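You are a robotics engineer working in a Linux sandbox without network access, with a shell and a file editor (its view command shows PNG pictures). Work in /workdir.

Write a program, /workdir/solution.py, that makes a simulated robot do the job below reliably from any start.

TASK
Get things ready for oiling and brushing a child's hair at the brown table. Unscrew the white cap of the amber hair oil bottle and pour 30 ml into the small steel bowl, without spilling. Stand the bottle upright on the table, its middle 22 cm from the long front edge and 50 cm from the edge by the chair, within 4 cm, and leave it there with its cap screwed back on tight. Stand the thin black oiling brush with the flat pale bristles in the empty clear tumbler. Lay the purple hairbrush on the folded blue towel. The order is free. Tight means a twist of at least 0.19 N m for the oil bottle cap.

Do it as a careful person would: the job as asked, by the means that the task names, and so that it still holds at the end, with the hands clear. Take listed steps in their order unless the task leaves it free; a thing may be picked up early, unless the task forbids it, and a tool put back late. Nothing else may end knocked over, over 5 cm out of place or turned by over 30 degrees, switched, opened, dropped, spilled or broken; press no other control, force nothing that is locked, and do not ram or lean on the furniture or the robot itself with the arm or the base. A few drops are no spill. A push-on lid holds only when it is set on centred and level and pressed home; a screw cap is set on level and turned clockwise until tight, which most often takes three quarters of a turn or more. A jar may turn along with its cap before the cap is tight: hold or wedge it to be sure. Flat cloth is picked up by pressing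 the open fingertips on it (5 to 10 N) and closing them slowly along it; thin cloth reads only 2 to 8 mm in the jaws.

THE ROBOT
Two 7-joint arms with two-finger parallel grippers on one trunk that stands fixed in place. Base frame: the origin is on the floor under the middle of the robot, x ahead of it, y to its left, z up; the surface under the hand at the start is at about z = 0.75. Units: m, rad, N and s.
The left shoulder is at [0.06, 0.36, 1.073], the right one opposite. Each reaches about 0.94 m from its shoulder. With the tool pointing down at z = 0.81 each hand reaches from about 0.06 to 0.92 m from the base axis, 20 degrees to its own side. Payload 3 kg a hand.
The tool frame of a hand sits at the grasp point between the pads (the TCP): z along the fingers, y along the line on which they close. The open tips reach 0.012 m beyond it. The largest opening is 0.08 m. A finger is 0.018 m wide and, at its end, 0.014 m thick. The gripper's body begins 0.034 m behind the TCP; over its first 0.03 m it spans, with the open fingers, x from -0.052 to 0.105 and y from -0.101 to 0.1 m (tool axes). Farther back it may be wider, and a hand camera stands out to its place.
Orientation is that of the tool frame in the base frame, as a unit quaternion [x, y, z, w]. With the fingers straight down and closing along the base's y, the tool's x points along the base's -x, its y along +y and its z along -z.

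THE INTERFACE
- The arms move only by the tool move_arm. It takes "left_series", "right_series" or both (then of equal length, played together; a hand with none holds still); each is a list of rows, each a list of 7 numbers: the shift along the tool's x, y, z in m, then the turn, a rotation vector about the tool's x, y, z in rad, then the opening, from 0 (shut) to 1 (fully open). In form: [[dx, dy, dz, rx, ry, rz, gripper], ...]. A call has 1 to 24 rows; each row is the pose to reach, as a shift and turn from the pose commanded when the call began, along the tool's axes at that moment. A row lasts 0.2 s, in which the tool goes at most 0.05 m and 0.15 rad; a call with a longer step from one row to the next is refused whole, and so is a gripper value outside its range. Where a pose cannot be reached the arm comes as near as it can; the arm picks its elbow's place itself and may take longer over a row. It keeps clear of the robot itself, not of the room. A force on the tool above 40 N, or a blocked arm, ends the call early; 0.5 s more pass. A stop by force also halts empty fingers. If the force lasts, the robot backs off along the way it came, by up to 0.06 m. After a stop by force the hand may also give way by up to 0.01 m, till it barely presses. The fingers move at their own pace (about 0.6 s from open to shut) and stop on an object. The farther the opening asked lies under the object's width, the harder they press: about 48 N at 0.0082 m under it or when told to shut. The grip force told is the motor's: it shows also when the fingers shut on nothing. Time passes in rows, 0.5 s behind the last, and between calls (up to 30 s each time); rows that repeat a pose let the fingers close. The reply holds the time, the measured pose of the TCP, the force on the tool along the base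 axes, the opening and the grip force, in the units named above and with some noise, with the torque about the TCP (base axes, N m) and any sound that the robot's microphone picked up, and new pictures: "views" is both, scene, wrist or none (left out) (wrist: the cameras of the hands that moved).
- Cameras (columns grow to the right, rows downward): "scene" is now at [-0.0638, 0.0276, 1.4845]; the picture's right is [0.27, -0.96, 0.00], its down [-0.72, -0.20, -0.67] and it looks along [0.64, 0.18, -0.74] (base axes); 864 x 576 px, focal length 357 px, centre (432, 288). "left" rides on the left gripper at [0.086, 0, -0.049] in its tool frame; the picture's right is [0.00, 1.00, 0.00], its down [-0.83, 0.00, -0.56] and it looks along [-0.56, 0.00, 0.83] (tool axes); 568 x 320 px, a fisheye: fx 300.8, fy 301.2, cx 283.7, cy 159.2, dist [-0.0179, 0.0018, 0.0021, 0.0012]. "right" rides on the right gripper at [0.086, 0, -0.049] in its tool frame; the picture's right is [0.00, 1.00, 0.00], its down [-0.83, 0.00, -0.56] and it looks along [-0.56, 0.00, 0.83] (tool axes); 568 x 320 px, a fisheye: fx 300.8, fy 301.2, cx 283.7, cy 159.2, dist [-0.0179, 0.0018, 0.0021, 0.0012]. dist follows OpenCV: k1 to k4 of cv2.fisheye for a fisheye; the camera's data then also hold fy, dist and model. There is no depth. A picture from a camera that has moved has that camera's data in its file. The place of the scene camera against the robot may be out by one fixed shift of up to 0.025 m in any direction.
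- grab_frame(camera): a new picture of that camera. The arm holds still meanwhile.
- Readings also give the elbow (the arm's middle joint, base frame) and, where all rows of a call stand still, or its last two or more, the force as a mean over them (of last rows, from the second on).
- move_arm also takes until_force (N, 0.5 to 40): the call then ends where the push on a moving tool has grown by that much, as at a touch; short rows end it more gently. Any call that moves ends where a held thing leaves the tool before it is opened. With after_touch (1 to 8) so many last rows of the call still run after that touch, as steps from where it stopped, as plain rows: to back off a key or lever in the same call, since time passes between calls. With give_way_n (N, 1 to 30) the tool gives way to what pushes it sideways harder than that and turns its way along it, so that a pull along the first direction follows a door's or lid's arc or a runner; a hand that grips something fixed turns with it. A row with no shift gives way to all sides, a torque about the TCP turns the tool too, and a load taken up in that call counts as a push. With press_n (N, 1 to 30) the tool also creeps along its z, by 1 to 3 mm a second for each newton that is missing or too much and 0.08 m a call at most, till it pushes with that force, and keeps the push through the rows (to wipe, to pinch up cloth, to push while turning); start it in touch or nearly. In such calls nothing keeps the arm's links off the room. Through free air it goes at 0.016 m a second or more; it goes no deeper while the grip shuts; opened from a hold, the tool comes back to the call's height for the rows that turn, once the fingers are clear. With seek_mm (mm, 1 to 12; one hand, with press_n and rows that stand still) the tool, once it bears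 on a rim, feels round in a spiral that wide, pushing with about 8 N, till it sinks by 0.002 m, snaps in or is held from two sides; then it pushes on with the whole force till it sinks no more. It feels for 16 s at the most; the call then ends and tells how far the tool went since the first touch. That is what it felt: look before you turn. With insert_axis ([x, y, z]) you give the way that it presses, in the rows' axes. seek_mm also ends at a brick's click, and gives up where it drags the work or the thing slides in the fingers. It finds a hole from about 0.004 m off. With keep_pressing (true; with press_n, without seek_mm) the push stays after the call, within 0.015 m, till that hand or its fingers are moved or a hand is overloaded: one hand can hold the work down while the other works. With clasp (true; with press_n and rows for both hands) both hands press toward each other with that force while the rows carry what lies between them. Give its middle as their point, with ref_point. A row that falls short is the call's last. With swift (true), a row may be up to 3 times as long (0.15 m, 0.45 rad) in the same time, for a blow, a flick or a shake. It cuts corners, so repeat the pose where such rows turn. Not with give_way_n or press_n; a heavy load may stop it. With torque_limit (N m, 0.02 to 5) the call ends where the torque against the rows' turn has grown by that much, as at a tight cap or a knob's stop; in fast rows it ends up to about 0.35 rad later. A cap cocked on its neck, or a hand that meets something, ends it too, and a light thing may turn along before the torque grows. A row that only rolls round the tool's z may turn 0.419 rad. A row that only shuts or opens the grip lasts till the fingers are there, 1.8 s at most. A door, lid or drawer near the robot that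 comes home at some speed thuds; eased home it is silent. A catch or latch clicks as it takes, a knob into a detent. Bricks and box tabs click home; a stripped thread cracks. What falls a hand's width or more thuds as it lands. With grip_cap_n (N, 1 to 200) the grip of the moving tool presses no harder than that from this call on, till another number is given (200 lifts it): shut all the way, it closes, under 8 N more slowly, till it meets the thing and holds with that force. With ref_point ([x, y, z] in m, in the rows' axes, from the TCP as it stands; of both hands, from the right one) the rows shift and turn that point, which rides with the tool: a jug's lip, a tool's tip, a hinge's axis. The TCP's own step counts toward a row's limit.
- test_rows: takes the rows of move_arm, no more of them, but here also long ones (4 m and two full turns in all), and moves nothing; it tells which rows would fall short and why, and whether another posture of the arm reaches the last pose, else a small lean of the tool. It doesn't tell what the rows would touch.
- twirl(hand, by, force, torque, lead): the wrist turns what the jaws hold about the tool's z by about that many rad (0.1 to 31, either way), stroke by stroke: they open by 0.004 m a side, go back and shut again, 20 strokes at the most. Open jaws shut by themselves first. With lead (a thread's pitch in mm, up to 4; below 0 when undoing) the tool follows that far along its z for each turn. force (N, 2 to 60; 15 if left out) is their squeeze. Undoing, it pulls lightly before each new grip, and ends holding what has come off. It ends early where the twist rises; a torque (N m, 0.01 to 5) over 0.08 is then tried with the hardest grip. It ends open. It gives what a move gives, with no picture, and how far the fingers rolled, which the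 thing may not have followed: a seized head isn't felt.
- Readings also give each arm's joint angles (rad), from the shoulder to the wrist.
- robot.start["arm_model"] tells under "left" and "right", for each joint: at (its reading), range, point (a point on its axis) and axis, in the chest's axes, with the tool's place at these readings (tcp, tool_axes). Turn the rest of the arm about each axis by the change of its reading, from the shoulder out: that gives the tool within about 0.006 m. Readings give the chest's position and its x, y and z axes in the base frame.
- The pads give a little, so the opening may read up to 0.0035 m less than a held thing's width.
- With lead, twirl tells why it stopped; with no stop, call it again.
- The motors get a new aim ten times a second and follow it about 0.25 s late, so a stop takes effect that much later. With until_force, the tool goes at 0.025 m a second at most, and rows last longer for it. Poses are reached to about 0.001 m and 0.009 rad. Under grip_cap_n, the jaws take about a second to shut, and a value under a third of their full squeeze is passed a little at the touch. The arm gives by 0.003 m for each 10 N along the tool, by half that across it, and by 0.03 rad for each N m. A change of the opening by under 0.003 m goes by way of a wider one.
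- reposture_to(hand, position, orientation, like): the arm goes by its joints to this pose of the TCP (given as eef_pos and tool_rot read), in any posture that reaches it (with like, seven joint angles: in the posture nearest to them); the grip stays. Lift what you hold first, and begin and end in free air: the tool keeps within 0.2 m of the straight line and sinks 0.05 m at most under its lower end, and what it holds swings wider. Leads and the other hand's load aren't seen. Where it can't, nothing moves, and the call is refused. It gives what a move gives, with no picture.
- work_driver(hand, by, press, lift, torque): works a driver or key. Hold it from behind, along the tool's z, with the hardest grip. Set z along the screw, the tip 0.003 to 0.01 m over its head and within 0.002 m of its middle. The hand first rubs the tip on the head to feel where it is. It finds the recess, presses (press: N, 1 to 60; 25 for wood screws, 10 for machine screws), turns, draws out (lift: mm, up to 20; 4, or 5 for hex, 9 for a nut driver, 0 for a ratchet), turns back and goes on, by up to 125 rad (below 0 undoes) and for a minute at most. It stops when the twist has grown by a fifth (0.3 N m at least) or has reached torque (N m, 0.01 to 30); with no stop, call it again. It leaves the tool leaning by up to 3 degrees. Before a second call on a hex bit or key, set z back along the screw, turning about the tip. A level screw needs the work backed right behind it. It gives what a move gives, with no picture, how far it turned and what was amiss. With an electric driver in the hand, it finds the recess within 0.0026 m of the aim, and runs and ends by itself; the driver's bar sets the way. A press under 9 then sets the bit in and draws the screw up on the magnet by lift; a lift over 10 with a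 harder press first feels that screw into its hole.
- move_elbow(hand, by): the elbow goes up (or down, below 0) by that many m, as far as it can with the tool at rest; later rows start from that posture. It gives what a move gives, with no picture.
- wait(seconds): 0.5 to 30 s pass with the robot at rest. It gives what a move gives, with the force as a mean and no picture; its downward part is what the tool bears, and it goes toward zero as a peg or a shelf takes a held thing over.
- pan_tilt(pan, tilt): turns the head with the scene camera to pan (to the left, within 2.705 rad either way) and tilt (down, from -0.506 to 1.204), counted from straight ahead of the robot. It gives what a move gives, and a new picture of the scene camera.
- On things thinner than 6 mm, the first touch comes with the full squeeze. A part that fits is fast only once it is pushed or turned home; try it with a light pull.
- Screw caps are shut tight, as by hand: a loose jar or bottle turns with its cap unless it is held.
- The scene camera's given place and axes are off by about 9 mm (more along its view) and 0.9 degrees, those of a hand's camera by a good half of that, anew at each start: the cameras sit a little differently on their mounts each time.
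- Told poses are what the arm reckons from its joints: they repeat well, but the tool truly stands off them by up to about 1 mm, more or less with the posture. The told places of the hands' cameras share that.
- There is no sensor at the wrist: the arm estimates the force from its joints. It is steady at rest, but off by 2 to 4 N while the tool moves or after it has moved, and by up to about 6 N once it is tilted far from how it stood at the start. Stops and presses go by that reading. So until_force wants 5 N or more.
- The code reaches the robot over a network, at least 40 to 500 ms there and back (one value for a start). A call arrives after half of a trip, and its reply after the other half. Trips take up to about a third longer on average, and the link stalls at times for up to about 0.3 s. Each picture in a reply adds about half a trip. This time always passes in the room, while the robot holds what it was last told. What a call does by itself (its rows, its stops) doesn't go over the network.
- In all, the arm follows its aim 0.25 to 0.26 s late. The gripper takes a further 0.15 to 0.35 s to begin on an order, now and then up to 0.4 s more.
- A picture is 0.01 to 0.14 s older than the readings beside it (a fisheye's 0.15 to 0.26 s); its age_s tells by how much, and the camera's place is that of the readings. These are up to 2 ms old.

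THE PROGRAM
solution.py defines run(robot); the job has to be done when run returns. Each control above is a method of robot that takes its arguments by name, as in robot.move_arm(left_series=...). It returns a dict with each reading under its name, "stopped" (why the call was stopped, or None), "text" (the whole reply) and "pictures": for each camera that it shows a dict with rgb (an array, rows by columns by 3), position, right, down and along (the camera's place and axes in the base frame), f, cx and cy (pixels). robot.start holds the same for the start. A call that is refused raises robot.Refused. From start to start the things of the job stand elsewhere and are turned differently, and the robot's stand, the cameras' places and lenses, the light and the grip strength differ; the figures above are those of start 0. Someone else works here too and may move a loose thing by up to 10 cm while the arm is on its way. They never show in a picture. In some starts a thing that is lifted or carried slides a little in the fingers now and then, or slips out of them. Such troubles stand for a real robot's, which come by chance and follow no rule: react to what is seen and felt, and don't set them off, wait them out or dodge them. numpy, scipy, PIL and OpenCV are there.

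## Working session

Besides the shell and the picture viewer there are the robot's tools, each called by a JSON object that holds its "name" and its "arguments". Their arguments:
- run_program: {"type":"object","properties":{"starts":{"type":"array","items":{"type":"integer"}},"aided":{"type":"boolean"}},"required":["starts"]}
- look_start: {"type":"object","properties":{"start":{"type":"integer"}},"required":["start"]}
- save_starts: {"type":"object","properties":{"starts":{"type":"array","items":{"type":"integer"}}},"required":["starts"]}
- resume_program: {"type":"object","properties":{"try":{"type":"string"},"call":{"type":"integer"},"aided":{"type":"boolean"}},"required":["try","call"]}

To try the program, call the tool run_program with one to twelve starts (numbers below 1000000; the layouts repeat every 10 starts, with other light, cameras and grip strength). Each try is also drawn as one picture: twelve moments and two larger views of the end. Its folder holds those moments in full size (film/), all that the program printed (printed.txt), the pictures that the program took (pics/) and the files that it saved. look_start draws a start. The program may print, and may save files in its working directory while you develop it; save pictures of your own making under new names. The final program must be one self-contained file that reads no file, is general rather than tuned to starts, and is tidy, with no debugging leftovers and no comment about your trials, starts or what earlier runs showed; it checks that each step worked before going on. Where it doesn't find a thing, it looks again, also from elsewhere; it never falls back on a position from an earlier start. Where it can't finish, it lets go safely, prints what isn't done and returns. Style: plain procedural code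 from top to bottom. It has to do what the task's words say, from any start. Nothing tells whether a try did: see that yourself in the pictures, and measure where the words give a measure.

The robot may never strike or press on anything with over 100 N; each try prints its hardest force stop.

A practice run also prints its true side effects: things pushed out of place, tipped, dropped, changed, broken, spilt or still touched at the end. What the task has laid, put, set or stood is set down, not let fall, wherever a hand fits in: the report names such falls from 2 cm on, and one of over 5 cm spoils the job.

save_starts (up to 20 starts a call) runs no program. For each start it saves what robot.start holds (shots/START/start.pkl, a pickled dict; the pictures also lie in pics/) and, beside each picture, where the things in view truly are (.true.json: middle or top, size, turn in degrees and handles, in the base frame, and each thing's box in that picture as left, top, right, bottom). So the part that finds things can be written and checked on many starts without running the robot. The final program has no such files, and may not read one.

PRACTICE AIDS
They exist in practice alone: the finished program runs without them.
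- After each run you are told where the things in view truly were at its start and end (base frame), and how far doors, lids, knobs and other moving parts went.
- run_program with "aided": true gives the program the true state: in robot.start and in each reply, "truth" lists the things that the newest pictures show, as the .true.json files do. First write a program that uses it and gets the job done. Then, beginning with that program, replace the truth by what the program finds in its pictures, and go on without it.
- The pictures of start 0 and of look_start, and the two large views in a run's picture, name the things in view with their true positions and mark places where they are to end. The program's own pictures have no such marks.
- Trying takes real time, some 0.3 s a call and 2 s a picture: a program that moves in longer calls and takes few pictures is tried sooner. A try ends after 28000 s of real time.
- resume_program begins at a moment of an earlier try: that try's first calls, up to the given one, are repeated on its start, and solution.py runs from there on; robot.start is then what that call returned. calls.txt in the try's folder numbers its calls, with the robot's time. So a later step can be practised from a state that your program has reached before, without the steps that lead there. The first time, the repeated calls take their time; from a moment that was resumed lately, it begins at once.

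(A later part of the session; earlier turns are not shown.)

View /workdir/v/a.png

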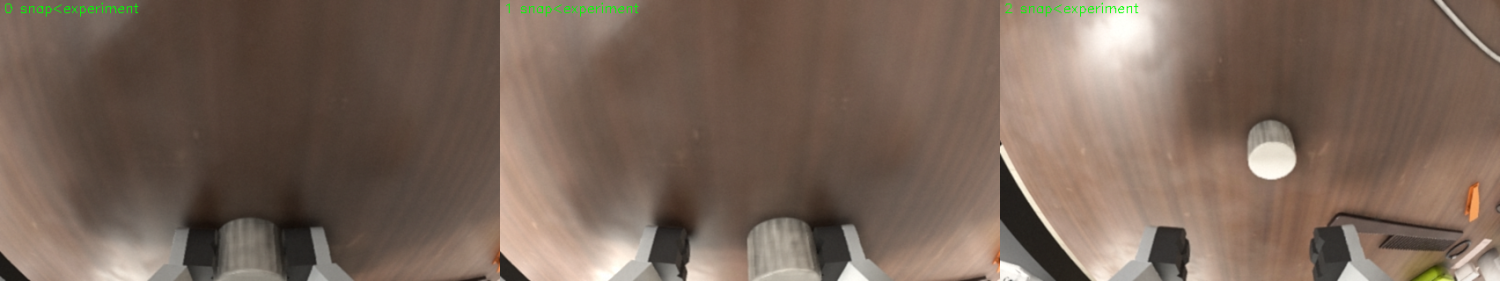

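```bash
cd /workdir && ls && wc -l src/*.py && cat src/h_oil.py
```

```text
base.py
build.sh
capviews.pkl
dev.py
devlog.py
dl.sh
e1.py
e2.py
e3.py
ed.py
exp1.py
exp2.py
exp3.py
exp4.py
exp5.py
kin.py
mont.py
pics
runs
shots
show.py
solution.py
src
src_025
src_029
start0
summ.py
sv.py
t1.py
t10.py
t11.py
t12.py
t13.py
t14.py
t15.py
t16.py
t17.py
t18.py
t19.py
t2.py
t20.py
t21.py
t22.py
t23.py
t24.py
t25.py
t26.py
t2b.py
t3.py
t30.py
t31.py
t32.py
t33.py
t34.py
t35.py
t36.py
t37.py
t4.py
t5.py
t6.py
t60.py
t61.py
t62.py
t63.py
t64.py
t65.py
t7.py
t70.py
t71.py
t72.py
t73.py
t74.py
t75.py
t76.py
t8.py
t9.py
tr.sh
v
v_cam.py
x1.py
x10.py
x2.py
x3.py
x4.py
x5.py
x6.py
x7.py
x8.py
x9.py
   35 src/a_head.py
  223 src/b_cam.py
  198 src/c_find.py
  177 src/d_fit.py
  212 src/e_move.py
   79 src/f_look.py
  197 src/g_brush.py
  526 src/h_oil.py
   64 src/i_run.py
 1711 total


# ---------------------------------------------------------------- the oil

CAP_GRIP = 0.123                            # height of the grasp point on the cap, over the bottle's base
PASS_PLACE = np.array([0.49, -0.02, 0.915])     # where the bottle's base is when it changes hands
PASS_HEADING = 100
BODY_GRASP = PASS_PLACE + 0.032 * UP + toward(PASS_HEADING, 0.005), tool(PASS_HEADING, 0)
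CAP_PLACE = np.array([0.51, 0.04])          # about where the loose cap waits
HEADINGS = range(-20, 240, 10)              # those in which the left hand can point down
POUR_BANK = 20      # the pouring hand leans away from the robot, which keeps its wrist within range
AFTERFLOW = 2.0     # ml that still arrive once the bottle is tipped back
MENISCUS = 5.0      # ml by which a still pool reads too high, as its edge creeps up the wall


def left_aside(robot, speed=1.0):
    """Takes the left hand up and out of the right hand's way; with the cap it stays over the bare table."""
    place, axes = pose('left')
    if place[2] < 1.0 and not in_reach(robot, 'left', (lifted(place, 1.05), axes)):
        go(robot, 'left', place + toward(90, 0.06))
    aside = lifted(CAP_PLACE if holding('left') else (0.5, 0.16), 1.09)
    travel(robot, 'left', aside, tool(PASS_HEADING), 1.05, speed)


def close_views(robot, base, heading):
    """Two views from different sides, with the left hand just over the top of a bottle on this base."""
    place, side = base + 0.175 * UP, 1 if heading < 150 else -1
    turns = [turn for turn in side * np.array([90, -90, 60, -60, 30, -30])
             if min(clearance(place, tool(heading + share * turn), 0.7) for share in (0.3, 0.6, 1)) > 0.003]
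    views = []
    for turn in turns[:1] + [0]:
        go(robot, 'left', place, tool(heading + turn))
        views += look(robot, 'left')
    return views


def fit_bottle(robot, base, heading, freedom, slides):
    """Looks closely at the bottle's top and gives the bottle's base and axis."""
    views = close_views(robot, base, heading)
    parts = SHOULDER, CAP if 'cap' in DONE else MOUTH
    base, axes, share = max((fit_round(views, parts, base + slide, np.eye(3), freedom) for slide in slides),
                            key=lambda fit: fit[2])
    if share < 0.33:
        raise Trouble('the top of the bottle is not to be made out')
    return base, axes[:, 2]


def fit_held_bottle(robot):
    """Where the bottle truly is in the right hand, in which it may have slid."""
    slides = [toward(PASS_HEADING, ahead) - down * UP for ahead in (0, 0.009) for down in (0, 0.007, 0.014)]
    return fit_bottle(robot, PASS_PLACE, PASS_HEADING, (0.005, 0.005, 0.005, 0.01, 0.01, 0), slides)


def grip_top(robot, base, axis, name):
    """Comes down with the left hand and grips the cap, or the bare neck, of a bottle on this base."""
    place = base + (CAP_GRIP if 'cap' in DONE or name == 'cap' else CAP_GRIP - 0.003) * axis
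    set_grip(robot, 'left', 0.7)
    go(robot, 'left', place + 0.03 * UP, speed=0.5)
    lower(robot, 'left', place, None, place[2] + 0.004)
    take(robot, 'left', name, (0.013, 0.029))


def top_grasp(name, spot, heading, pitch):
    """The left hand's pose on the top of the bottle, or on the loose cap, at this spot of the table."""
    axes = tool(heading, pitch)
    if name == 'cap':
        return lifted(spot, TABLE + 0.0115) - 0.008 * axes[:, 2], axes
    return lifted(spot, TABLE + CAP_GRIP), axes


def way_to(robot, name, spot, ways=((90, HEADINGS),)):
    """The heading and pitch in which the left hand can hold the bottle or the loose cap on this spot.

    The ways (pitch, headings) come in the order of preference.
    """
    options = []
    for rank, (pitch, headings) in enumerate(ways):
        for heading in headings:
            place, axes = top_grasp(name, spot, heading, pitch)
            gap = clearance(place, axes, 0.7, name)
            if gap > 0.003:
                cost = 10 * rank + abs(wrapped(heading - PASS_HEADING)) / 100 - 200 * gap
                options.append((cost, 'left', [(lifted(spot, 1.02), axes), (place, axes)], (heading, pitch)))
    return choose(robot, options, 'the ' + name)


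def come_over_bottle(robot):
    """Comes down over the standing bottle with the left hand, looking anew; gives the hand's heading."""
    need('bottle')
    GRIP['left'] = 0.7
    for _ in range(4):
        heading, _ = way_to(robot, 'bottle', PLACES['bottle'])
        travel(robot, 'left', lifted(PLACES['bottle'], 1.02), tool(heading), 1.02)
        if look_again(robot, 'left', 'bottle'):
            go(robot, 'left', lifted(PLACES['bottle'], 0.945))
            if look_again(robot, 'left', 'bottle'):
                return heading
    raise Trouble('the bottle does not stay in its place')


def pick_bottle(robot):
    """Lifts the standing bottle by its top with the left hand."""
    heading = come_over_bottle(robot)
    freedom = 0.005, 0.005, 0.001, 0.003, 0.003, 0
    grip_top(robot, *fit_bottle(robot, lifted(PLACES['bottle'], TABLE), heading, freedom, [0]), 'bottle')
    rise(robot, 'left', 0.91, speed=0.3)
    rise(robot, 'left', PASS_PLACE[2] + CAP_GRIP, speed=0.5)
    del PLACES['bottle']


def pass_bottle(robot):
    """The right hand takes the bottle round its body, and the left hand lets go of it."""
    go(robot, 'left', PASS_PLACE + CAP_GRIP * UP, tool(PASS_HEADING), speed=0.5)
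    place, axes = BODY_GRASP
    GRIP['right'] = 1.0
    go(robot, 'right', place - 0.16 * axes[:, 2] + 0.06 * UP, tool(PASS_HEADING + 10, 60))
    go(robot, 'right', place - 0.1 * axes[:, 2], axes)
    go(robot, 'right', place, speed=0.5)
    HELD['right'] = 'bottle', pose('right')
    if not 0.035 < set_grip(robot, 'right', 0) < 0.048:
        leave_bottle(robot)
        raise Trouble('the right hand has not got the bottle')
    set_grip(robot, 'left', 0.7)
    rise(robot, 'left', PASS_PLACE[2] + 0.175, speed=0.5)


def pick_fallen_bottle(robot):
    """Lifts the lying bottle with the right hand, round its body, and turns it upright."""
    grasps = [(abs(turn), 'right', -0.029, turn) for turn in range(-30, 31, 10)]
    pick_up(robot, 'fallen bottle', grasps, 0.767, 0.9, (0.035, 0.048), [200])
    HELD['right'] = 'bottle', pose('right')
    rise(robot, 'right', CRUISE, speed=0.5)
    go(robot, 'right', np.array([0.5, -0.15, CRUISE]), tool(PASS_HEADING + 30, 80), speed=0.6)
    bring_bottle_back(robot)


def leave_bottle(robot):
    """The right hand opens and draws back from the bottle."""
    set_grip(robot, 'right', 1.0)
    place, axes = pose('right')
    go(robot, 'right', place - 0.1 * axes[:, 2], speed=0.6)
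    go(robot, 'right', place - 0.16 * axes[:, 2] + 0.06 * UP, tool(PASS_HEADING + 10, 60))
    park(robot, 'right')


def unscrew_cap(robot, base, axis):
    """Takes the cap off the held bottle with the left hand."""
    for force in (40, 55, 60):
        grip_top(robot, base, axis, 'cap')
        if 'come off' in str(note(robot.twirl(hand='left', by=-12, force=force, lead=-3))['stopped']):
            DONE.discard('cap')
            PLACES['cap'] = np.r_[CAP_PLACE, 0]
            if not go(robot, 'left', pose('left')[0] + 0.03 * UP, touch=10):
                return
        set_grip(robot, 'left', 0.7)
        rise(robot, 'left', PASS_PLACE[2] + 0.175, speed=0.5)
    raise Trouble('the cap does not come off')


def hold_bottle_aside(robot, y):
    """Takes the right hand, with the bottle upright, well clear of the left hand's work at this y."""
    place = np.r_[BODY_GRASP[0][0], min(y - 0.34, -0.3), BODY_GRASP[0][2]]
    if holding('right') and pose('right')[0][1] > place[1]:
        go(robot, 'right', place, BODY_GRASP[1], speed=0.5)


def cap_spot(robot):
    """Looks for a spot, bare but for the cap itself, where the cap can be set down."""
    hold_bottle_aside(robot, CAP_PLACE[1])
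    views = look(robot, 'left')
    if not holding('left'):
        mark(views[0], 'wood', lifted(PLACES['cap'], 0.76))
    spot = bare_spot(views, CAP_PLACE, 0.09)
    hold_bottle_aside(robot, spot[1])
    return spot


def set_cap_down(robot, spot, heading, pitch, height):
    PLACES['cap'] = np.r_[spot, 0]
    travel(robot, 'left', lifted(spot, 0.8), tool(heading, pitch), height, speed=0.6)
    lower(robot, 'left', lifted(spot, 0.76), None, 0.785)
    set_grip(robot, 'left', 0.6)
    rise(robot, 'left', 0.83, speed=0.4)


def put_cap_down(robot):
    """Stands the cap on the table, where it waits during the pouring."""
    left_aside(robot, speed=0.5)
    spot = cap_spot(robot)
    set_cap_down(robot, spot, *way_to(robot, 'cap', spot), 1.02)


def come_over_cap(robot, toppling=()):
    """Brings the left hand near the loose cap, upright where there is room; gives its heading and pitch.

    With headings for toppling the cap, the hand leans in one of these if it can.
    """
    hold_bottle_aside(robot, PLACES['cap'][1])
    GRIP['left'] = 0.7
    ways = (50, toppling), (90, toppling), (90, HEADINGS), (70, HEADINGS), (50, HEADINGS)
    heading, pitch = way_to(robot, 'cap', PLACES['cap'], ways)
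    place, axes = top_grasp('cap', PLACES['cap'], heading, pitch)
    travel(robot, 'left', place - 0.09 * axes[:, 2], axes, 1.02)
    return heading, pitch


def locate_cap(views):
    """Notes where close views show the loose cap; gives its axis's heading if it lies on its side."""
    score, place, axis = fit_loose_cap(views, PLACES.pop('cap'))
    if score < 0.7:
        raise Trouble('the cap is not to be made out')
    PLACES['cap'] = place
    return axis


def move_cap(robot, toppling=()):
    """Moves the loose cap to a free spot; gives the heading in which it is to be toppled further, or None.

    To topple it by a quarter turn, the fingers lean one way to take it and the other way to set it down.
    """
    left_aside(robot)
    spot = cap_spot(robot)
    heading, pitch = come_over_cap(robot, toppling)
    locate_cap(look(robot, 'left'))
    place, axes = top_grasp('cap', PLACES['cap'], heading, pitch)
    if pitch == 50 and heading in toppling:
        pitch = 114
    roomy = [way for way in range(30, 240, 10) if clearance(*top_grasp('cap', spot, way, 50), 0.7, 'cap') > 0.006]
    landing, _ = way_to(robot, 'cap', spot, ((pitch, roomy), (pitch, HEADINGS)))
    go(robot, 'left', place - 0.09 * axes[:, 2])
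    lower(robot, 'left', place, axes, place[2] + 0.004)
    take(robot, 'left', 'cap', (0.018, 0.029))
    go(robot, 'left', place - 0.05 * axes[:, 2], speed=0.3)
    set_cap_down(robot, spot, landing, pitch, 0.93)
    return landing if heading in toppling else None


def inspect_cap(robot):
    """Looks closely at the loose cap from above; gives the views and its axis's heading if it lies on its side."""
    for _ in range(3):
        heading, pitch = come_over_cap(robot)
        locate_cap(look(robot, 'left'))
        if pitch == 90:
            views = close_views(robot, lifted(PLACES['cap'], TABLE - 0.108), heading)
            return views, locate_cap(views)
        move_cap(robot)
    raise Trouble('there is no room above the cap')


def seek_cap(robot, attempt):
    """Looks over the table for the loose cap, and closely at the likeliest spots in turn."""
    hold_bottle_aside(robot, 0)
    for place in cap_candidates(look_around(robot, ['left'], attempt))[:3]:
        PLACES['cap'] = place
        try:
            return inspect_cap(robot)
        except Trouble:
            if holding('left'):
                raise
            PLACES.pop('cap', None)
    raise Trouble('the cap is not to be seen')


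def fetch_cap(robot, attempt):
    """Picks the loose cap up from the table with the left hand, toppling it until its open end is down."""
    views, axis = inspect_cap(robot) if 'cap' in PLACES else seek_cap(robot, attempt)
    fell = None
    for _ in range(7):
        if axis is None and not is_upturned(views, PLACES['cap']):
            break
        headings = HEADINGS if axis is None else (axis, axis + 180)
        onward = [heading for heading in headings if fell is not None and abs(wrapped(heading - fell)) < 50]
        fell = move_cap(robot, onward if onward and axis is not None else headings)
        views, axis = inspect_cap(robot)
    else:
        raise Trouble('the cap does not come to stand upright')
    base = lifted(PLACES['cap'], TABLE - 0.108)
    base, _, share = fit_round(views, (CAP,), base, np.eye(3), (0.005, 0.005, 0.001, 0, 0, 0))
    if share < 0.4:
        raise Trouble('the cap is not to be made out')
    grip_top(robot, base, UP, 'cap')
    rise(robot, 'left', 0.8, speed=0.3)
    rise(robot, 'left', 1.0, speed=0.6)


def pouring_pose(lip, heading, tilt):
    """The right hand's pose that tilts the bottle with its lip over the bowl."""
    axes = tool(heading, tilt, POUR_BANK)
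    height = 0.823 + max(0.0, 0.122 * np.cos(np.radians(tilt)) - 0.01)
    return lifted(PLACES['bowl'], height) - toward(heading, 0.005) - axes @ lip, axes


def set_up_pouring(robot, lip, distance):
    """Brings the bottle over the bowl and the left camera opposite; gives the heading, or None if the bowl moved."""
    def back(heading):
        place, axes = pouring_pose(lip, heading, 45)
        return place + 0.07 * UP - toward(heading, 0.07), axes

    options = []
    for cost, heading in enumerate((105, 120, 90, 135, 75, 150)):
        poses = [back(heading), pouring_pose(lip, heading, 70), pouring_pose(lip, heading, 100)]
        if clearance(*poses[1], 0.55, 'bowl') > 0.01:
            options.append((cost, 'right', poses, heading))
    heading = choose(robot, options, 'the bowl')
    go(robot, 'right', *back(heading), speed=0.5)
    options = []
    for cost, (side, pitch) in enumerate(((0, 98), (-20, 98), (20, 98), (0, 110), (-40, 98), (40, 98))):
        camera = lifted(PLACES['bowl'], 0.765 + 1.11 * distance) + toward(heading + side, distance)
        axes = tool(heading + side, pitch)
        place = camera - axes @ (0.086, 0, -0.049)
        options.append((cost, 'left', [(place + 0.08 * UP, axes), (place, axes)], (place, axes)))
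    place, axes = choose(robot, options, 'look into the bowl')
    go(robot, 'left', place + 0.08 * UP, axes)
    if not look_again(robot, 'left', 'bowl'):
        return None
    go(robot, 'right', *pouring_pose(lip, heading, 70), speed=0.4)
    if not in_reach(robot, 'left', (place, axes)):
        return None
    go(robot, 'left', place, axes, speed=0.5)
    ready = look_again(robot, 'left', 'bowl') and in_reach(robot, 'right', pouring_pose(lip, heading, 100))
    return heading if ready else None


def read_oil(robot):
    """The oil in the bowl as the left camera shows it now; None if the bowl is not in its place."""
    view = make_view('left', robot.grab_frame(camera='left')['pictures']['left'], NOW)
    centre = fit_bowl(view, PLACES['bowl'][:2])
    return None if centre is None else oil_in_bowl(view, centre)


def pour_bout(robot, lip, heading, tilt, settled):
    """Tilts the bottle slowly on until the bowl holds enough, and tips it back; gives the tilt reached."""
    oil, still = settled, True
    try:
        go(robot, 'right', *pouring_pose(lip, heading, tilt), speed=0.25)
        then = NOW['clock']
        while oil is not None and tilt < 100:
            still = still and abs(oil - settled) < 3
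            if oil - MENISCUS * still > OIL_WANTED - AFTERFLOW:
                break
            tilt += min(0.8, (0.5 if still else 0.25) * (NOW['clock'] - then))
            then = NOW['clock']
            go(robot, 'right', *pouring_pose(lip, heading, tilt))
            oil = read_oil(robot)
    finally:
        go(robot, 'right', *pouring_pose(lip, heading, 70), speed=0.6)
    return tilt


def pour_until_enough(robot, lip, heading):
    """Pours in bouts, and reads the settled pool after each; tells whether the bowl stayed in sight."""
    tilt = 81.0
    for _ in range(6):
        note(robot.wait(seconds=1.5))
        settled = read_oil(robot)
        if settled is None:
            return False
        if settled - MENISCUS > OIL_WANTED - 3:
            DONE.update(('oil', 'bowl'))
            return True
        tilt = pour_bout(robot, lip, heading, tilt, settled)
    raise Trouble('the oil in the bowl does not come to the amount wanted')


def pour_oil(robot, lip):
    for attempt in range(5):
        left_aside(robot)
        heading = set_up_pouring(robot, lip, 0.17 + 0.015 * attempt)
        if heading is not None and pour_until_enough(robot, lip, heading):
            return
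    raise Trouble('the bowl does not stay in sight')


def right_bottle(robot):
    """Takes the left hand aside, and brings the bottle in the right hand upright at its carrying height."""
    left_aside(robot, speed=0.6)
    heading, tilt, _ = angles('right', *pose('right'))
    place = lifted(pose('right')[0], BODY_GRASP[0][2])
    if tilt > 30:
        go(robot, 'right', place, tool(heading, 30), speed=0.4)
    go(robot, 'right', place, BODY_GRASP[1], speed=0.5)


def bring_bottle_back(robot):
    """Takes the bottle in the right hand to where the left hand can reach its top."""
    if np.linalg.norm(pose('right')[0] - BODY_GRASP[0]) > 0.005:
        right_bottle(robot)
        go(robot, 'right', *BODY_GRASP, speed=0.5)
        go(robot, 'right', *BODY_GRASP)


def cap_slide(robot):
    """How far the cap has slid down in the left hand, as seen against the dark table."""
    left_aside(robot, speed=0.5)
    hold_bottle_aside(robot, 0)
    views = look(robot, 'left')
    base = pose('left')[0] - CAP_GRIP * UP
    freedom, reaches = (0.001, 0.001, 0.005, 0, 0, 0), (0.003, 0.0015, 0.001)
    fits = [fit_round(views, (CAP,), base - slide * UP, np.eye(3), freedom, reaches) for slide in (0, 0.005, 0.01)]
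    return base[2] - max(fits, key=lambda fit: fit[2])[0][2]


def screw_cap_on(robot):
    """Sets the cap in the left hand on the held bottle and screws it tight."""
    for _ in range(2):
        slide = cap_slide(robot)
        bring_bottle_back(robot)
        base, axis = fit_held_bottle(robot)
        seat = base + (CAP_GRIP + slide) * axis
        go(robot, 'left', seat + 0.04 * UP, speed=0.7)
        go(robot, 'left', seat + 0.02 * UP, speed=0.3)
        if not lower(robot, 'left', seat - 0.004 * UP, None, seat[2] + 0.025) or pose('left')[0][2] > seat[2] + 0.01:
            rise(robot, 'left', PASS_PLACE[2] + 0.175, speed=0.3)
            continue
        if slide > 0.003:
            set_grip(robot, 'left', 0.45)
            go(robot, 'left', pose('left')[0] - slide * UP, speed=0.3)
        reply = note(robot.twirl(hand='left', by=12, force=30, lead=3, torque=0.3))
        set_grip(robot, 'left', 0.7)
        rise(robot, 'left', PASS_PLACE[2] + 0.175, speed=0.5)
        rolled = re.search(r'rolled: (\S+)', reply['text'])
        if 'torque asked' in str(reply['stopped']) and rolled and float(rolled.group(1)) > 2:
            DONE.add('cap')
            del PLACES['cap']
            return
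        unscrew_cap(robot, base, axis)
    raise Trouble('the cap does not go back on')


def take_bottle_back(robot):
    """The left hand takes the bottle by its top, and the right hand lets go of it."""
    bring_bottle_back(robot)
    try:
        base, axis = fit_held_bottle(robot)
    except Trouble:
        base, axis = PASS_PLACE, UP
    grip_top(robot, base, axis, 'bottle')
    leave_bottle(robot)


def bottle_spot(robot, near):
    """The freest spot close to a place on which the left hand can stand the bottle, and the hand's axes there."""
    spots = grid(near, 0.02, 0.005).reshape(-1, 2)
    away = np.linalg.norm(spots - near[:2], axis=1)
    room = np.linalg.norm(spots[:, None] - solid_points('bottle')[:, :2], axis=2).min(1)
    for best in np.argsort(0.3 * away - np.minimum(room, 0.05)):
        if away[best] < 0.021 and room[best] > 0.026:
            try:
                return spots[best], tool(*way_to(robot, 'bottle', spots[best]))
            except NoWay:
                continue
    raise NoWay('there is no room for the bottle')


def stand_bottle(robot, near):
    """Stands the bottle, which hangs from the left hand, close to a place."""
    spot, axes = bottle_spot(robot, near)
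    place = lifted(spot, TABLE + CAP_GRIP)
    travel(robot, 'left', place + 0.04 * UP, axes, PASS_PLACE[2] + CAP_GRIP, speed=0.5)
    if not lower(robot, 'left', place - 0.012 * UP, axes, place[2] + 0.022):
        raise Trouble('the bottle has not met the table')
    set_grip(robot, 'left', 0.7)
    rise(robot, 'left', 0.99, speed=0.5)
    PLACES['bottle'] = np.r_[spot, 0]
    look_again(robot, 'left', 'bottle')
    park(robot, 'left')


def stand_bottle_aside(robot):
    stand_bottle(robot, bare_spot(VIEWS['table'], PLACES['table'][:2] + (0.04, 0), 0.15))


def open_and_pour(robot):
    """Takes the cap off the bottle in the right hand and pours, from wherever that has got to."""
    if holding('left') == 'cap':
        put_cap_down(robot)
    bring_bottle_back(robot)
    base, axis = fit_held_bottle(robot)
    place, axes = pose('right')
    lip = (base + 0.122 * axis + toward(PASS_HEADING, 0.008) - place) @ axes
    if 'cap' in DONE:
        unscrew_cap(robot, base, axis)
        put_cap_down(robot)
    pour_oil(robot, lip)


def close_bottle(robot):
    """Puts the cap, wherever it is, back on the bottle in the right hand."""
    for attempt in range(5):
        try:
            if holding('left'):
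                put_cap_down(robot)
            right_bottle(robot)
            fetch_cap(robot, attempt)
            return screw_cap_on(robot)
        except Trouble as trouble:
            if not holding('right'):
                raise
            print('Trouble:', trouble)
    raise Trouble('the bottle is still open')


def serve_oil(robot):
    need('table', 'bowl')
    if 'fallen bottle' in PLACES:
        pick_fallen_bottle(robot)
    else:
        pick_bottle(robot)
        if not {'oil', 'cap'} <= DONE:
            pass_bottle(robot)
    for attempt in range(3):
        try:
            if 'oil' not in DONE:
                open_and_pour(robot)
        except Trouble as trouble:
            if attempt == 2 or not holding('right'):
                raise
            print('Trouble:', trouble)
    if 'cap' not in DONE:
        close_bottle(robot)
    if holding('right'):
        take_bottle_back(robot)
    stand_bottle(robot, PLACES['table'])
    if np.linalg.norm(PLACES['bottle'][:2] - PLACES['table'][:2]) > 0.028:
        raise Trouble('the bottle does not stand on its place')
    DONE.add('bottle')
```

```bash
cd /workdir && cat src/a_head.py src/e_move.py src/i_run.py x10.py
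```

```text
"""Gets a table ready for oiling and brushing hair.

The hand cameras survey the table.  The hairbrush then goes onto the towel and the oiling
brush into the tumbler.  Last, the left hand passes the bottle to the right hand, unscrews the
cap and watches the bowl while the right hand pours, screws the cap back on and stands the
bottle on its place.  Units are m, s, N and ml; angles are in degrees unless named otherwise.
"""
import re

import cv2
import numpy as np
from scipy.optimize import least_squares
from scipy.spatial.transform import Rotation as Rot

TABLE = 0.75
OIL_WANTED = 30.0
BOTTLE_PLACE = np.array([0.22, 0.497])      # from the front edge and from the edge by the chair
UP = np.array([0.0, 0.0, 1.0])
HANDS = ('left', 'right')

NOW = {}        # the newest readings
GRIP = {}       # the opening last asked of each hand
HELD = {}       # what each hand has taken, and the pose in which it took it
MOUNT = {}      # shift and turn of each hand camera against its told pose
PLACES = {}     # x, y and heading of the things, as last seen
VIEWS = {}      # the view in which each thing was last looked at closely; for the table, those of the survey
DONE = set()    # the parts of the task that are done


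class Trouble(Exception):
    """A step could not be done."""


class NoWay(Trouble):
    """No hand has a clear way to a place."""


# ---------------------------------------------------------------- moving the arms

LEVEL = np.array([[0.0, 0, 1], [0, -1, 0], [1, 0, 0]])      # tool axes with the fingers ahead, camera on top
SIDE = {'left': 1, 'right': -1}
OTHER = {'left': 'right', 'right': 'left'}
CRUISE = 0.97       # a hand at this height clears everything on the table

# Outlines and heights of the things that a hand must keep clear of.
SOLIDS = {
    'bottle': (ring(0.022, 16), (0.76, 0.79, 0.82, 0.85, 0.88)),
    'fallen bottle': (box(-0.061, 0.069, 0.022), (0.77, 0.794)),
    'bowl': (ring(0.042), (0.77, 0.785)),
    'tumbler': (ring(0.04), (0.76, 0.8, 0.842)),
    'towel': (box(-0.119, 0.119, 0.088, 16), (0.77, 0.805)),
    'hairbrush': (np.r_[sides(*HANDLE), sides(*PADDLE)], (0.76, np.repeat((0.773, 0.788), 24))),
    'cap': (ring(0.013, 8), (0.76, 0.772)),
    'standing brush': (box(0.04, 0.078, 0.015, 4), (0.87, 0.905)),
}


def note(reply):
    NOW.update(reply)
    return reply


def pose(hand):
    return np.array(NOW[hand + '_eef_pos'], float), Rot.from_quat(NOW[hand + '_tool_rot']).as_matrix()


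def holding(hand):
    """The name of what a hand holds, or None."""
    gripping = GRIP[hand] == 0 and NOW[hand + '_opening'] > 0.003
    return HELD[hand][0] if gripping and hand in HELD else None


def check_hands():
    """Raises a Trouble when a shut hand has lost what it took."""
    for hand in list(HELD):
        if GRIP[hand] == 0 and not holding(hand):
            name, _ = HELD.pop(hand)
            PLACES.pop(name, None)
            raise Trouble(f'the {name} has slipped out of the {hand} hand')


def tool(heading, pitch=90.0, bank=0.0):
    """Tool axes with the fingers pitched down from a heading; at 90 the camera stands out toward it."""
    return Rot.from_euler('ZXY', [heading, bank, pitch], degrees=True).as_matrix() @ LEVEL


def from_shoulder(hand, place):
    return place[0] - 0.06, place[1] - 0.36 * SIDE[hand]


def bearing(hand, place):
    """The heading from a hand's shoulder to a place."""
    return np.degrees(np.arctan2(*from_shoulder(hand, place)[::-1]))


def wrist_middle(hand, place, pitch):
    """The heading of the tool at which the wrist is in the middle of its range."""
    return bearing(hand, place) - SIDE[hand] * (90 + 1.5 * np.clip(pitch, 0, 90))


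def angles(hand, place, axes):
    """Heading, pitch and bank of tool axes, with the heading counted within the wrist's range."""
    heading, bank, pitch = Rot.from_matrix(axes @ LEVEL.T).as_euler('ZXY', degrees=True)
    middle = wrist_middle(hand, place, pitch)
    return np.array([middle + wrapped(heading - middle), pitch, bank])


def wrist_strain(hand, place, axes):
    """How much of its range the wrist uses in a pose; beyond 1 the elbow has to swing out."""
    heading, pitch, _ = angles(hand, place, axes)
    return abs(heading - wrist_middle(hand, place, pitch)) / 153


def path(hand, start, goal, speed):
    """Poses along the straight way between two poses; at speed 1 they are the longest rows allowed."""
    first, last = angles(hand, *start), angles(hand, *goal)
    if Rot.from_matrix(start[1].T @ goal[1]).magnitude() < 0.5:
        last[0] = first[0] + wrapped(last[0] - first[0])
    length = max(np.linalg.norm(goal[0] - start[0]) / 0.045, np.abs(last - first).sum() / 8)
    return [(start[0] + share * (goal[0] - start[0]), tool(*(first + share * (last - first))))
            for share in np.linspace(0, 1, int(length / speed) + 2)[1:]]


def rows_to(hand, poses):
    here, now = pose(hand)
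    return [np.r_[now.T @ (place - here), Rot.from_matrix(now.T @ axes).as_rotvec(), GRIP[hand]].tolist()
            for place, axes in poses]


def in_reach(robot, hand, *goals):
    """Whether a hand can go through these poses, one after the other."""
    poses = [pose(hand)]
    for goal in goals:
        poses += path(hand, poses[-1], goal, 8)
    try:
        return 'every row is in reach' in robot.test_rows(**{hand + '_series': rows_to(hand, poses[1:25])})['text']
    except robot.Refused:
        return False


def move(robot, goals, speed=1.0, touch=None):
    """Takes hands straight to their goal poses.  With touch (N) it tells whether they met something."""
    options = {'until_force': touch} if touch else {}
    for _ in range(8):
        paths = {hand: path(hand, pose(hand), goal, speed) for hand, goal in goals.items()}
        count = max(len(poses) for poses in paths.values())
        series = {hand + '_series': rows_to(hand, (poses + poses[-1:] * count)[:min(count, 24)])
                  for hand, poses in paths.items()}
        stopped = note(robot.move_arm(**series, **options))['stopped']
        check_hands()
        if stopped and touch and 'as much as was asked' in stopped:
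            return True
        if stopped:
            raise Trouble(stopped)
        if count <= 24:
            break
    for hand, (place, axes) in goals.items():
        here, now = pose(hand)
        if np.linalg.norm(here - place) > 0.012 or Rot.from_matrix(now.T @ axes).magnitude() > 0.08:
            raise Trouble(f'the {hand} hand did not get to its goal')
    return False


def go(robot, hand, place, axes=None, speed=1.0, touch=None):
    return move(robot, {hand: (place, pose(hand)[1] if axes is None else axes)}, speed, touch)


def rise(robot, hand, height, speed=1.0):
    if pose(hand)[0][2] < height - 0.005:
        go(robot, hand, lifted(pose(hand)[0], height), speed=speed)


def travel(robot, hand, place, axes, height=CRUISE, speed=1.0):
    """Goes to a pose by way of a safe height."""
    rise(robot, hand, height, speed)
    go(robot, hand, lifted(place, max(height, place[2])), axes, speed)
    if place[2] < height:
        go(robot, hand, place, axes, speed)


def lower(robot, hand, place, axes, highest):
    """Goes down gently to a pose or to a touch, which must not come above the height given."""
    for _ in range(3):
        far = pose(hand)[0][2] > highest + 0.006
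        touched = far and go(robot, hand, lifted(place, highest + 0.003), axes, touch=6)
        touched = touched or go(robot, hand, place, axes, speed=0.03, touch=6)
        if pose(hand)[0][2] < highest:
            return touched
    raise Trouble(f'something is in the way of the {hand} hand')


def set_grip(robot, hand, opening, force=200):
    """Opens or shuts a hand (0 to 1) and gives the gap between its pads."""
    GRIP[hand] = opening
    note(robot.move_arm(**{hand + '_series': [[0] * 6 + [opening]] * 3}, grip_cap_n=force))
    return NOW[hand + '_opening']


def take(robot, hand, name, widths, forces=(200,)):
    """Shuts a hand on a thing with these forces in turn; opens it again unless the gap is within the widths."""
    opening = GRIP[hand]
    HELD[hand] = name, pose(hand)
    for force in forces:
        gap = set_grip(robot, hand, 0, force)
    if not widths[0] < gap < widths[1]:
        set_grip(robot, hand, opening)
        raise Trouble(f'the {name} is not properly between the fingers')


def park(robot, hand):
    """Takes an empty hand out of the way, with its arm in the posture of the start."""
    place = np.array([0.45, 0.42 * SIDE[hand], 1.1])
    rise(robot, hand, 1.04)
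    if in_reach(robot, hand, (place, tool(180))):
        go(robot, hand, place, tool(180))
    try:
        note(robot.reposture_to(hand=hand, position=place.tolist(), orientation=[0.0, 1.0, 0.0, 0.0],
                                like=list(robot.start[hand + '_joint angles'])))
    except robot.Refused:
        go(robot, hand, place, tool(180))


def solid_points(skip):
    points = [np.array([[9.0, 9.0, 0.0]])]
    for name, (shape, heights) in SOLIDS.items():
        if name in PLACES and name != skip:
            spots = PLACES[name][:2] + turned(shape, PLACES[name][2])
            points += [lifted(spots, z + lift_of(name)) for z in heights]
    return np.concatenate(points)


def clearance(place, axes, opening, skip=None):
    """The least gap between a hand in this pose and the things on the table, counted up to 2 cm."""
    points = (solid_points(skip) - place) @ axes
    fingers = 0.04 * opening + 0.02
    boxes = (((-0.036, -0.102, -0.3), (0.036, 0.102, -0.034)), ((-0.054, -0.032, -0.3), (0.106, 0.032, -0.034)),
             ((-0.055, -0.055, -0.3), (0.055, 0.055, -0.1)), ((-0.01, -fingers, -0.1), (0.01, fingers, 0.012)))
    return min(0.02, *(np.maximum(low - points, points - high).max(1).min() for low, high in boxes))


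def choose(robot, options, what):
    """Of the options (cost, hand, poses, choice), the cheapest one whose poses are in reach."""
    easy = [option for option in options if max(wrist_strain(option[1], *goal) for goal in option[2]) <= 1]
    for _, hand, poses, choice in sorted(easy, key=lambda option: option[0])[:24]:
        if in_reach(robot, hand, *poses):
            return choice
    raise NoWay('there is no clear way to ' + what)


# ---------------------------------------------------------------- the whole job

def put_back(robot, hand):
    """Sets a held brush down where it was picked up."""
    place, axes = HELD[hand][1]
    travel(robot, hand, place + 0.04 * UP, axes, 1.04, speed=0.6)
    lower(robot, hand, place - 0.002 * UP, axes, place[2] + 0.03)
    set_grip(robot, hand, 0.6)


def let_go(robot):
    """Brings whatever the hands hold safely to rest, and takes them out of the way."""
    steps = (
        (lambda: holding('right') == 'bottle' and holding('left') != 'bottle' and 'cap' not in DONE, close_bottle, ()),
        (lambda: holding('left') == 'cap', put_cap_down, ()),
        (lambda: holding('right') == holding('left') == 'bottle', leave_bottle, ()),
        (lambda: holding('right') == 'bottle', take_bottle_back, ()),
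        (lambda: holding('left') == 'bottle', stand_bottle, (PLACES.get('table'),)),
        (lambda: holding('left') == 'bottle', stand_bottle_aside, ()),
        (lambda: holding('right') == 'oiling brush', put_back, ('right',)),
        (lambda: holding('left') in ('hairbrush', 'oiling brush'), put_back, ('left',)),
        (lambda: not holding('right'), withdraw, ('right',)),
        (lambda: not holding('left'), withdraw, ('left',)))
    for is_due, step, arguments in steps:
        try:
            if is_due():
                step(robot, *arguments)
        except (Trouble, robot.Refused) as trouble:
            print('Trouble while letting go:', trouble)


def withdraw(robot, hand):
    set_grip(robot, hand, 0.7)
    park(robot, hand)


def run(robot):
    note(robot.start)
    GRIP.update(left=1.0, right=1.0)
    MOUNT.update(left=np.zeros(6), right=np.zeros(6))
    DONE.add('cap')
    jobs = ('hairbrush', lay_hairbrush), ('oiling brush', stand_oiling_brush), ('bottle', serve_oil)
    surveys, stale = 0, True
    for part, job in jobs * 6:
        if part in DONE:
            continue
        try:
            if stale:
                surveys += 1
                survey(robot, surveys - 1)
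                stale = False
            job(robot)
        except (Trouble, robot.Refused) as trouble:
            print('Trouble:', trouble)
            stale = True
            let_go(robot)
    undone = [words for part, words in (('hairbrush', 'the hairbrush is not on the towel'),
                                        ('oiling brush', 'the oiling brush is not in the tumbler'),
                                        ('oil', 'the oil is not poured'),
                                        ('cap', 'the cap is not screwed on'),
                                        ('bottle', 'the bottle is not on its place')) if part not in DONE]
    print('Not done: ' + '; '.join(undone) if undone else 'All done.')
def experiment(robot):
    MOUNT.update(left=np.zeros(6), right=np.zeros(6)); GRIP.update(left=0,right=0)
    note(robot.start); say(NOW['left_opening'], NOW['left_grasp_force'], NOW['left_eef_pos'], NOW['left_ft_force'], robot.start.get('text','')[:300])
    note(robot.wait(seconds=0.5))
    def snap():
        look(robot,'left'); t=TRUTH.get('oil bottle cap'); say(NOW['left_opening'], NOW['left_grasp_force'], NOW['left_eef_pos'], NOW['left_ft_force'], t and (t['centre'], t.get('tilt')))
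    snap()
    set_grip(robot,'left',0.6); snap()
    rise(robot,'left',0.83,speed=0.4); snap()
```

```bash
cd /workdir && cat devlog.py && cat build.sh && ls runs | tail -5 && cat runs/032*/dev.txt | head -30; cat runs/032*/calls.txt | tail -12
```

```text
# ======== development logging (never part of the final file)
import pickle, sys, time
np.set_printoptions(precision=4, suppress=True, linewidth=220)
LOG, TRUTH, OUT = [], {}, open('dev.txt', 'w')
def say(*a):
    print('%6.1f' % NOW.get('clock', 0), *a, file=OUT, flush=True)
def caller(skip=('look', 'caller', 'mv', 'wrap', '<listcomp>', 'move', 'go', 'note', 'nt', 'rise', 'travel')):
    f, names = sys._getframe(1), []
    while f and f.f_code.co_name not in ('run', '_run') and len(names) < 2:
        if f.f_code.co_name not in skip: names.append(f.f_code.co_name)
        f = f.f_back
    return '<'.join(names)
_note, _make_view, _run = note, make_view, run
def nt(reply):
    for t in reply.get('truth') or []: TRUTH[t['name']] = t
    _note(reply)
    if reply.get('stopped'): say('STOP', caller(), reply['stopped'][:70], re.findall(r'rolled: \S+', reply['text']), NOW['left_eef_pos'], NOW['right_eef_pos'])
    if 'sound' in reply.get('text', '').lower(): say('SOUND', [l for l in reply['text'].split('\n') if 'sound' in l.lower()])
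    return reply
def mv(hand, picture, readings):
    v = _make_view(hand, picture, readings)
    LOG.append(dict(tag=caller(), pics={hand: dict(picture, rgb=cv2.imencode('.png', np.asarray(picture['rgb']))[1].tobytes())}, all=dict(TRUTH),
                    now={k: x for k, x in NOW.items() if k not in ('pictures', 'truth', 'text')}, places={k: x.copy() for k, x in PLACES.items()}))
    return v
note, make_view = nt, mv
NAMES = {'towel': 'folded hand towel', 'bottle': 'hair oil bottle', 'cap': 'oil bottle cap', 'bowl': 'steel oil bowl', 'laid hairbrush': 'hairbrush'}
def err(name, place):
    t = TRUTH.get(NAMES.get(name, name))
    return '' if t is None or place is None else 'err %s %.0f' % (np.round((place[:2] - t['centre'][:2]) * 1000, 1), wrapped(place[2] - t.get('yaw', 0)))
def spy(name, show):
    f = globals()[name]
    def wrap(*a, **k):
        t = time.process_time(); r = f(*a, **k); s = show(r, *a, **k)
        if s is not None: say('#%d' % (len(LOG) - 1), name, caller(), s, '' if time.process_time() - t < 1.5 else 'cpu %.1f' % (time.process_time() - t))
        return r
    globals()[name] = wrap
def fit_err(r, views, parts, *a):
    t = TRUTH.get('oil bottle cap' if len(parts) == 1 else 'hair oil bottle')
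    top = r[0] + 0.119 * r[1][:, 2]
    return '%s tilt %s q %.2f' % (top, np.round(np.degrees(r[1][:2, 2]), 1), r[2]) + ('' if t is None else ' err %s' % np.round((top - t['centre'] - (len(parts) > 1) * 0.058 * UP) * 1000, 1))
spy('match', lambda r, v, n, c=0, h=1, lift=0: None if 0.01 < np.max(h) < 0.02 or n == 'cap' else '%s %s %.2f %s' % (n, r[0], r[1], err(n, r[0])))
spy('fit_round', lambda r, *a: fit_err(r, *a) if r[2] > 0.3 else None)
spy('calibrate', lambda r, v: '%s %s' % (r, MOUNT))
spy('choose', lambda r, robot, o, w: '%s %s of %d' % (w, (r[0], angles('left', *r[:2]).round()) if isinstance(r, tuple) and isinstance(r[0], np.ndarray) else r, len(o)))
spy('fit_loose_cap', lambda r, *a: '%.2f %s %s %s' % (*r, err('cap', r[1])))
0 and spy('in_reach', lambda r, robot, hand, *g: None if r else '%s NO %s %s' % (hand, g[-1][0], angles(hand, *g[-1])))
spy('set_grip', lambda r, robot, hand, o, f=200: '%s %.2f -> %.4f %.1fN' % (hand, o, r, NOW[hand + '_grasp_force']) if o == 0 else None)
spy('read_oil', lambda r, robot: '%s tilt %.1f' % (r if r is None else round(r, 1), angles('right', *pose('right'))[1]))
spy('lower', lambda r, robot, hand, p, a, h: '%s z %.4f aim %.4f' % (r, pose(hand)[0][2], p[2]))
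spy('cap_slide', lambda r, robot: '%.4f' % r)
spy('darkened', lambda r, *a: '%.3f' % r)
spy('towel_misfit', lambda r, *a: '%.5f' % r)
spy('bare_spot', lambda r, *a: str(r))
_let_go = let_go
def let_go(robot):
    say('TROUBLE', sys.exc_info()[1]); _let_go(robot)
def run(robot):
    try: (globals().get('experiment') or _run)(robot)
    finally:
        say('END', DONE); pickle.dump(LOG, open('log.pkl', 'wb'))
_print = print
def print(*a, **k):
    if 'file' in k or 'done' in str(a[0]).lower(): _print(*a, **k)
    else: say('PRINT', *a)
#!/bin/sh
cd /workdir; cat src/*.py > solution.py
for f in "$@"; do cat $f >> solution.py; done
python3 -c "import ast;ast.parse(open('solution.py').read())"; python3 -m pyflakes solution.py 2>/dev/null | head; wc -l solution.py
031_start43
031_start44
031_start46
031_start48
032_start38
 300.2 STOP experiment stopped in row 21 (left hand): the force on the tool changed by as muc [] [0.5155, 0.0395, 0.7629] [0.489, -0.3001, 0.9474]
 300.2 0.024 44.0 [0.5155, 0.0395, 0.7629] [0.2, 1.3, 3.1] clock: 300.2
left_eef_pos: [0.5155, 0.0395, 0.7629]
left_tool_rot: [0.708, 0.706, -0.002, 0.001]
left_ft_force: [0.2, 1.3, 3.1]
left_moment: [-0.31, 0.02, 0.12]
left_opening: 0.024
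left_grasp_force: 44.0
left_joint angles: [0.298, 0.611, 0.279, 2.145, -0.377, 0.431, -0.698]
left_elbow: [0.2892, 0.26
 302.6 0.024 43.5 [0.5155, 0.0395, 0.7629] [0.5, 1.1, 2.5] ([0.515, 0.039, 0.761], 0)
 305.7 0.048 0.1 [0.5155, 0.0395, 0.7629] [0.3, 1.0, 2.2] ([0.527, 0.039, 0.761], 1)
 308.7 0.048 0.1 [0.5149, 0.0396, 0.8298] [1.9, 0.9, 1.4] ([0.527, 0.039, 0.761], 0)
 308.7 END set()
121 288.9 s move_arm
122 289.5 s test_rows
123 291.0 s move_arm
124 293.7 s move_arm
125 295.0 s move_arm
126 300.2 s move_arm
127 301.5 s wait
128 302.6 s move_arm
129 304.7 s move_arm
130 305.7 s move_arm
131 307.6 s move_arm
132 308.7 s move_arm
```

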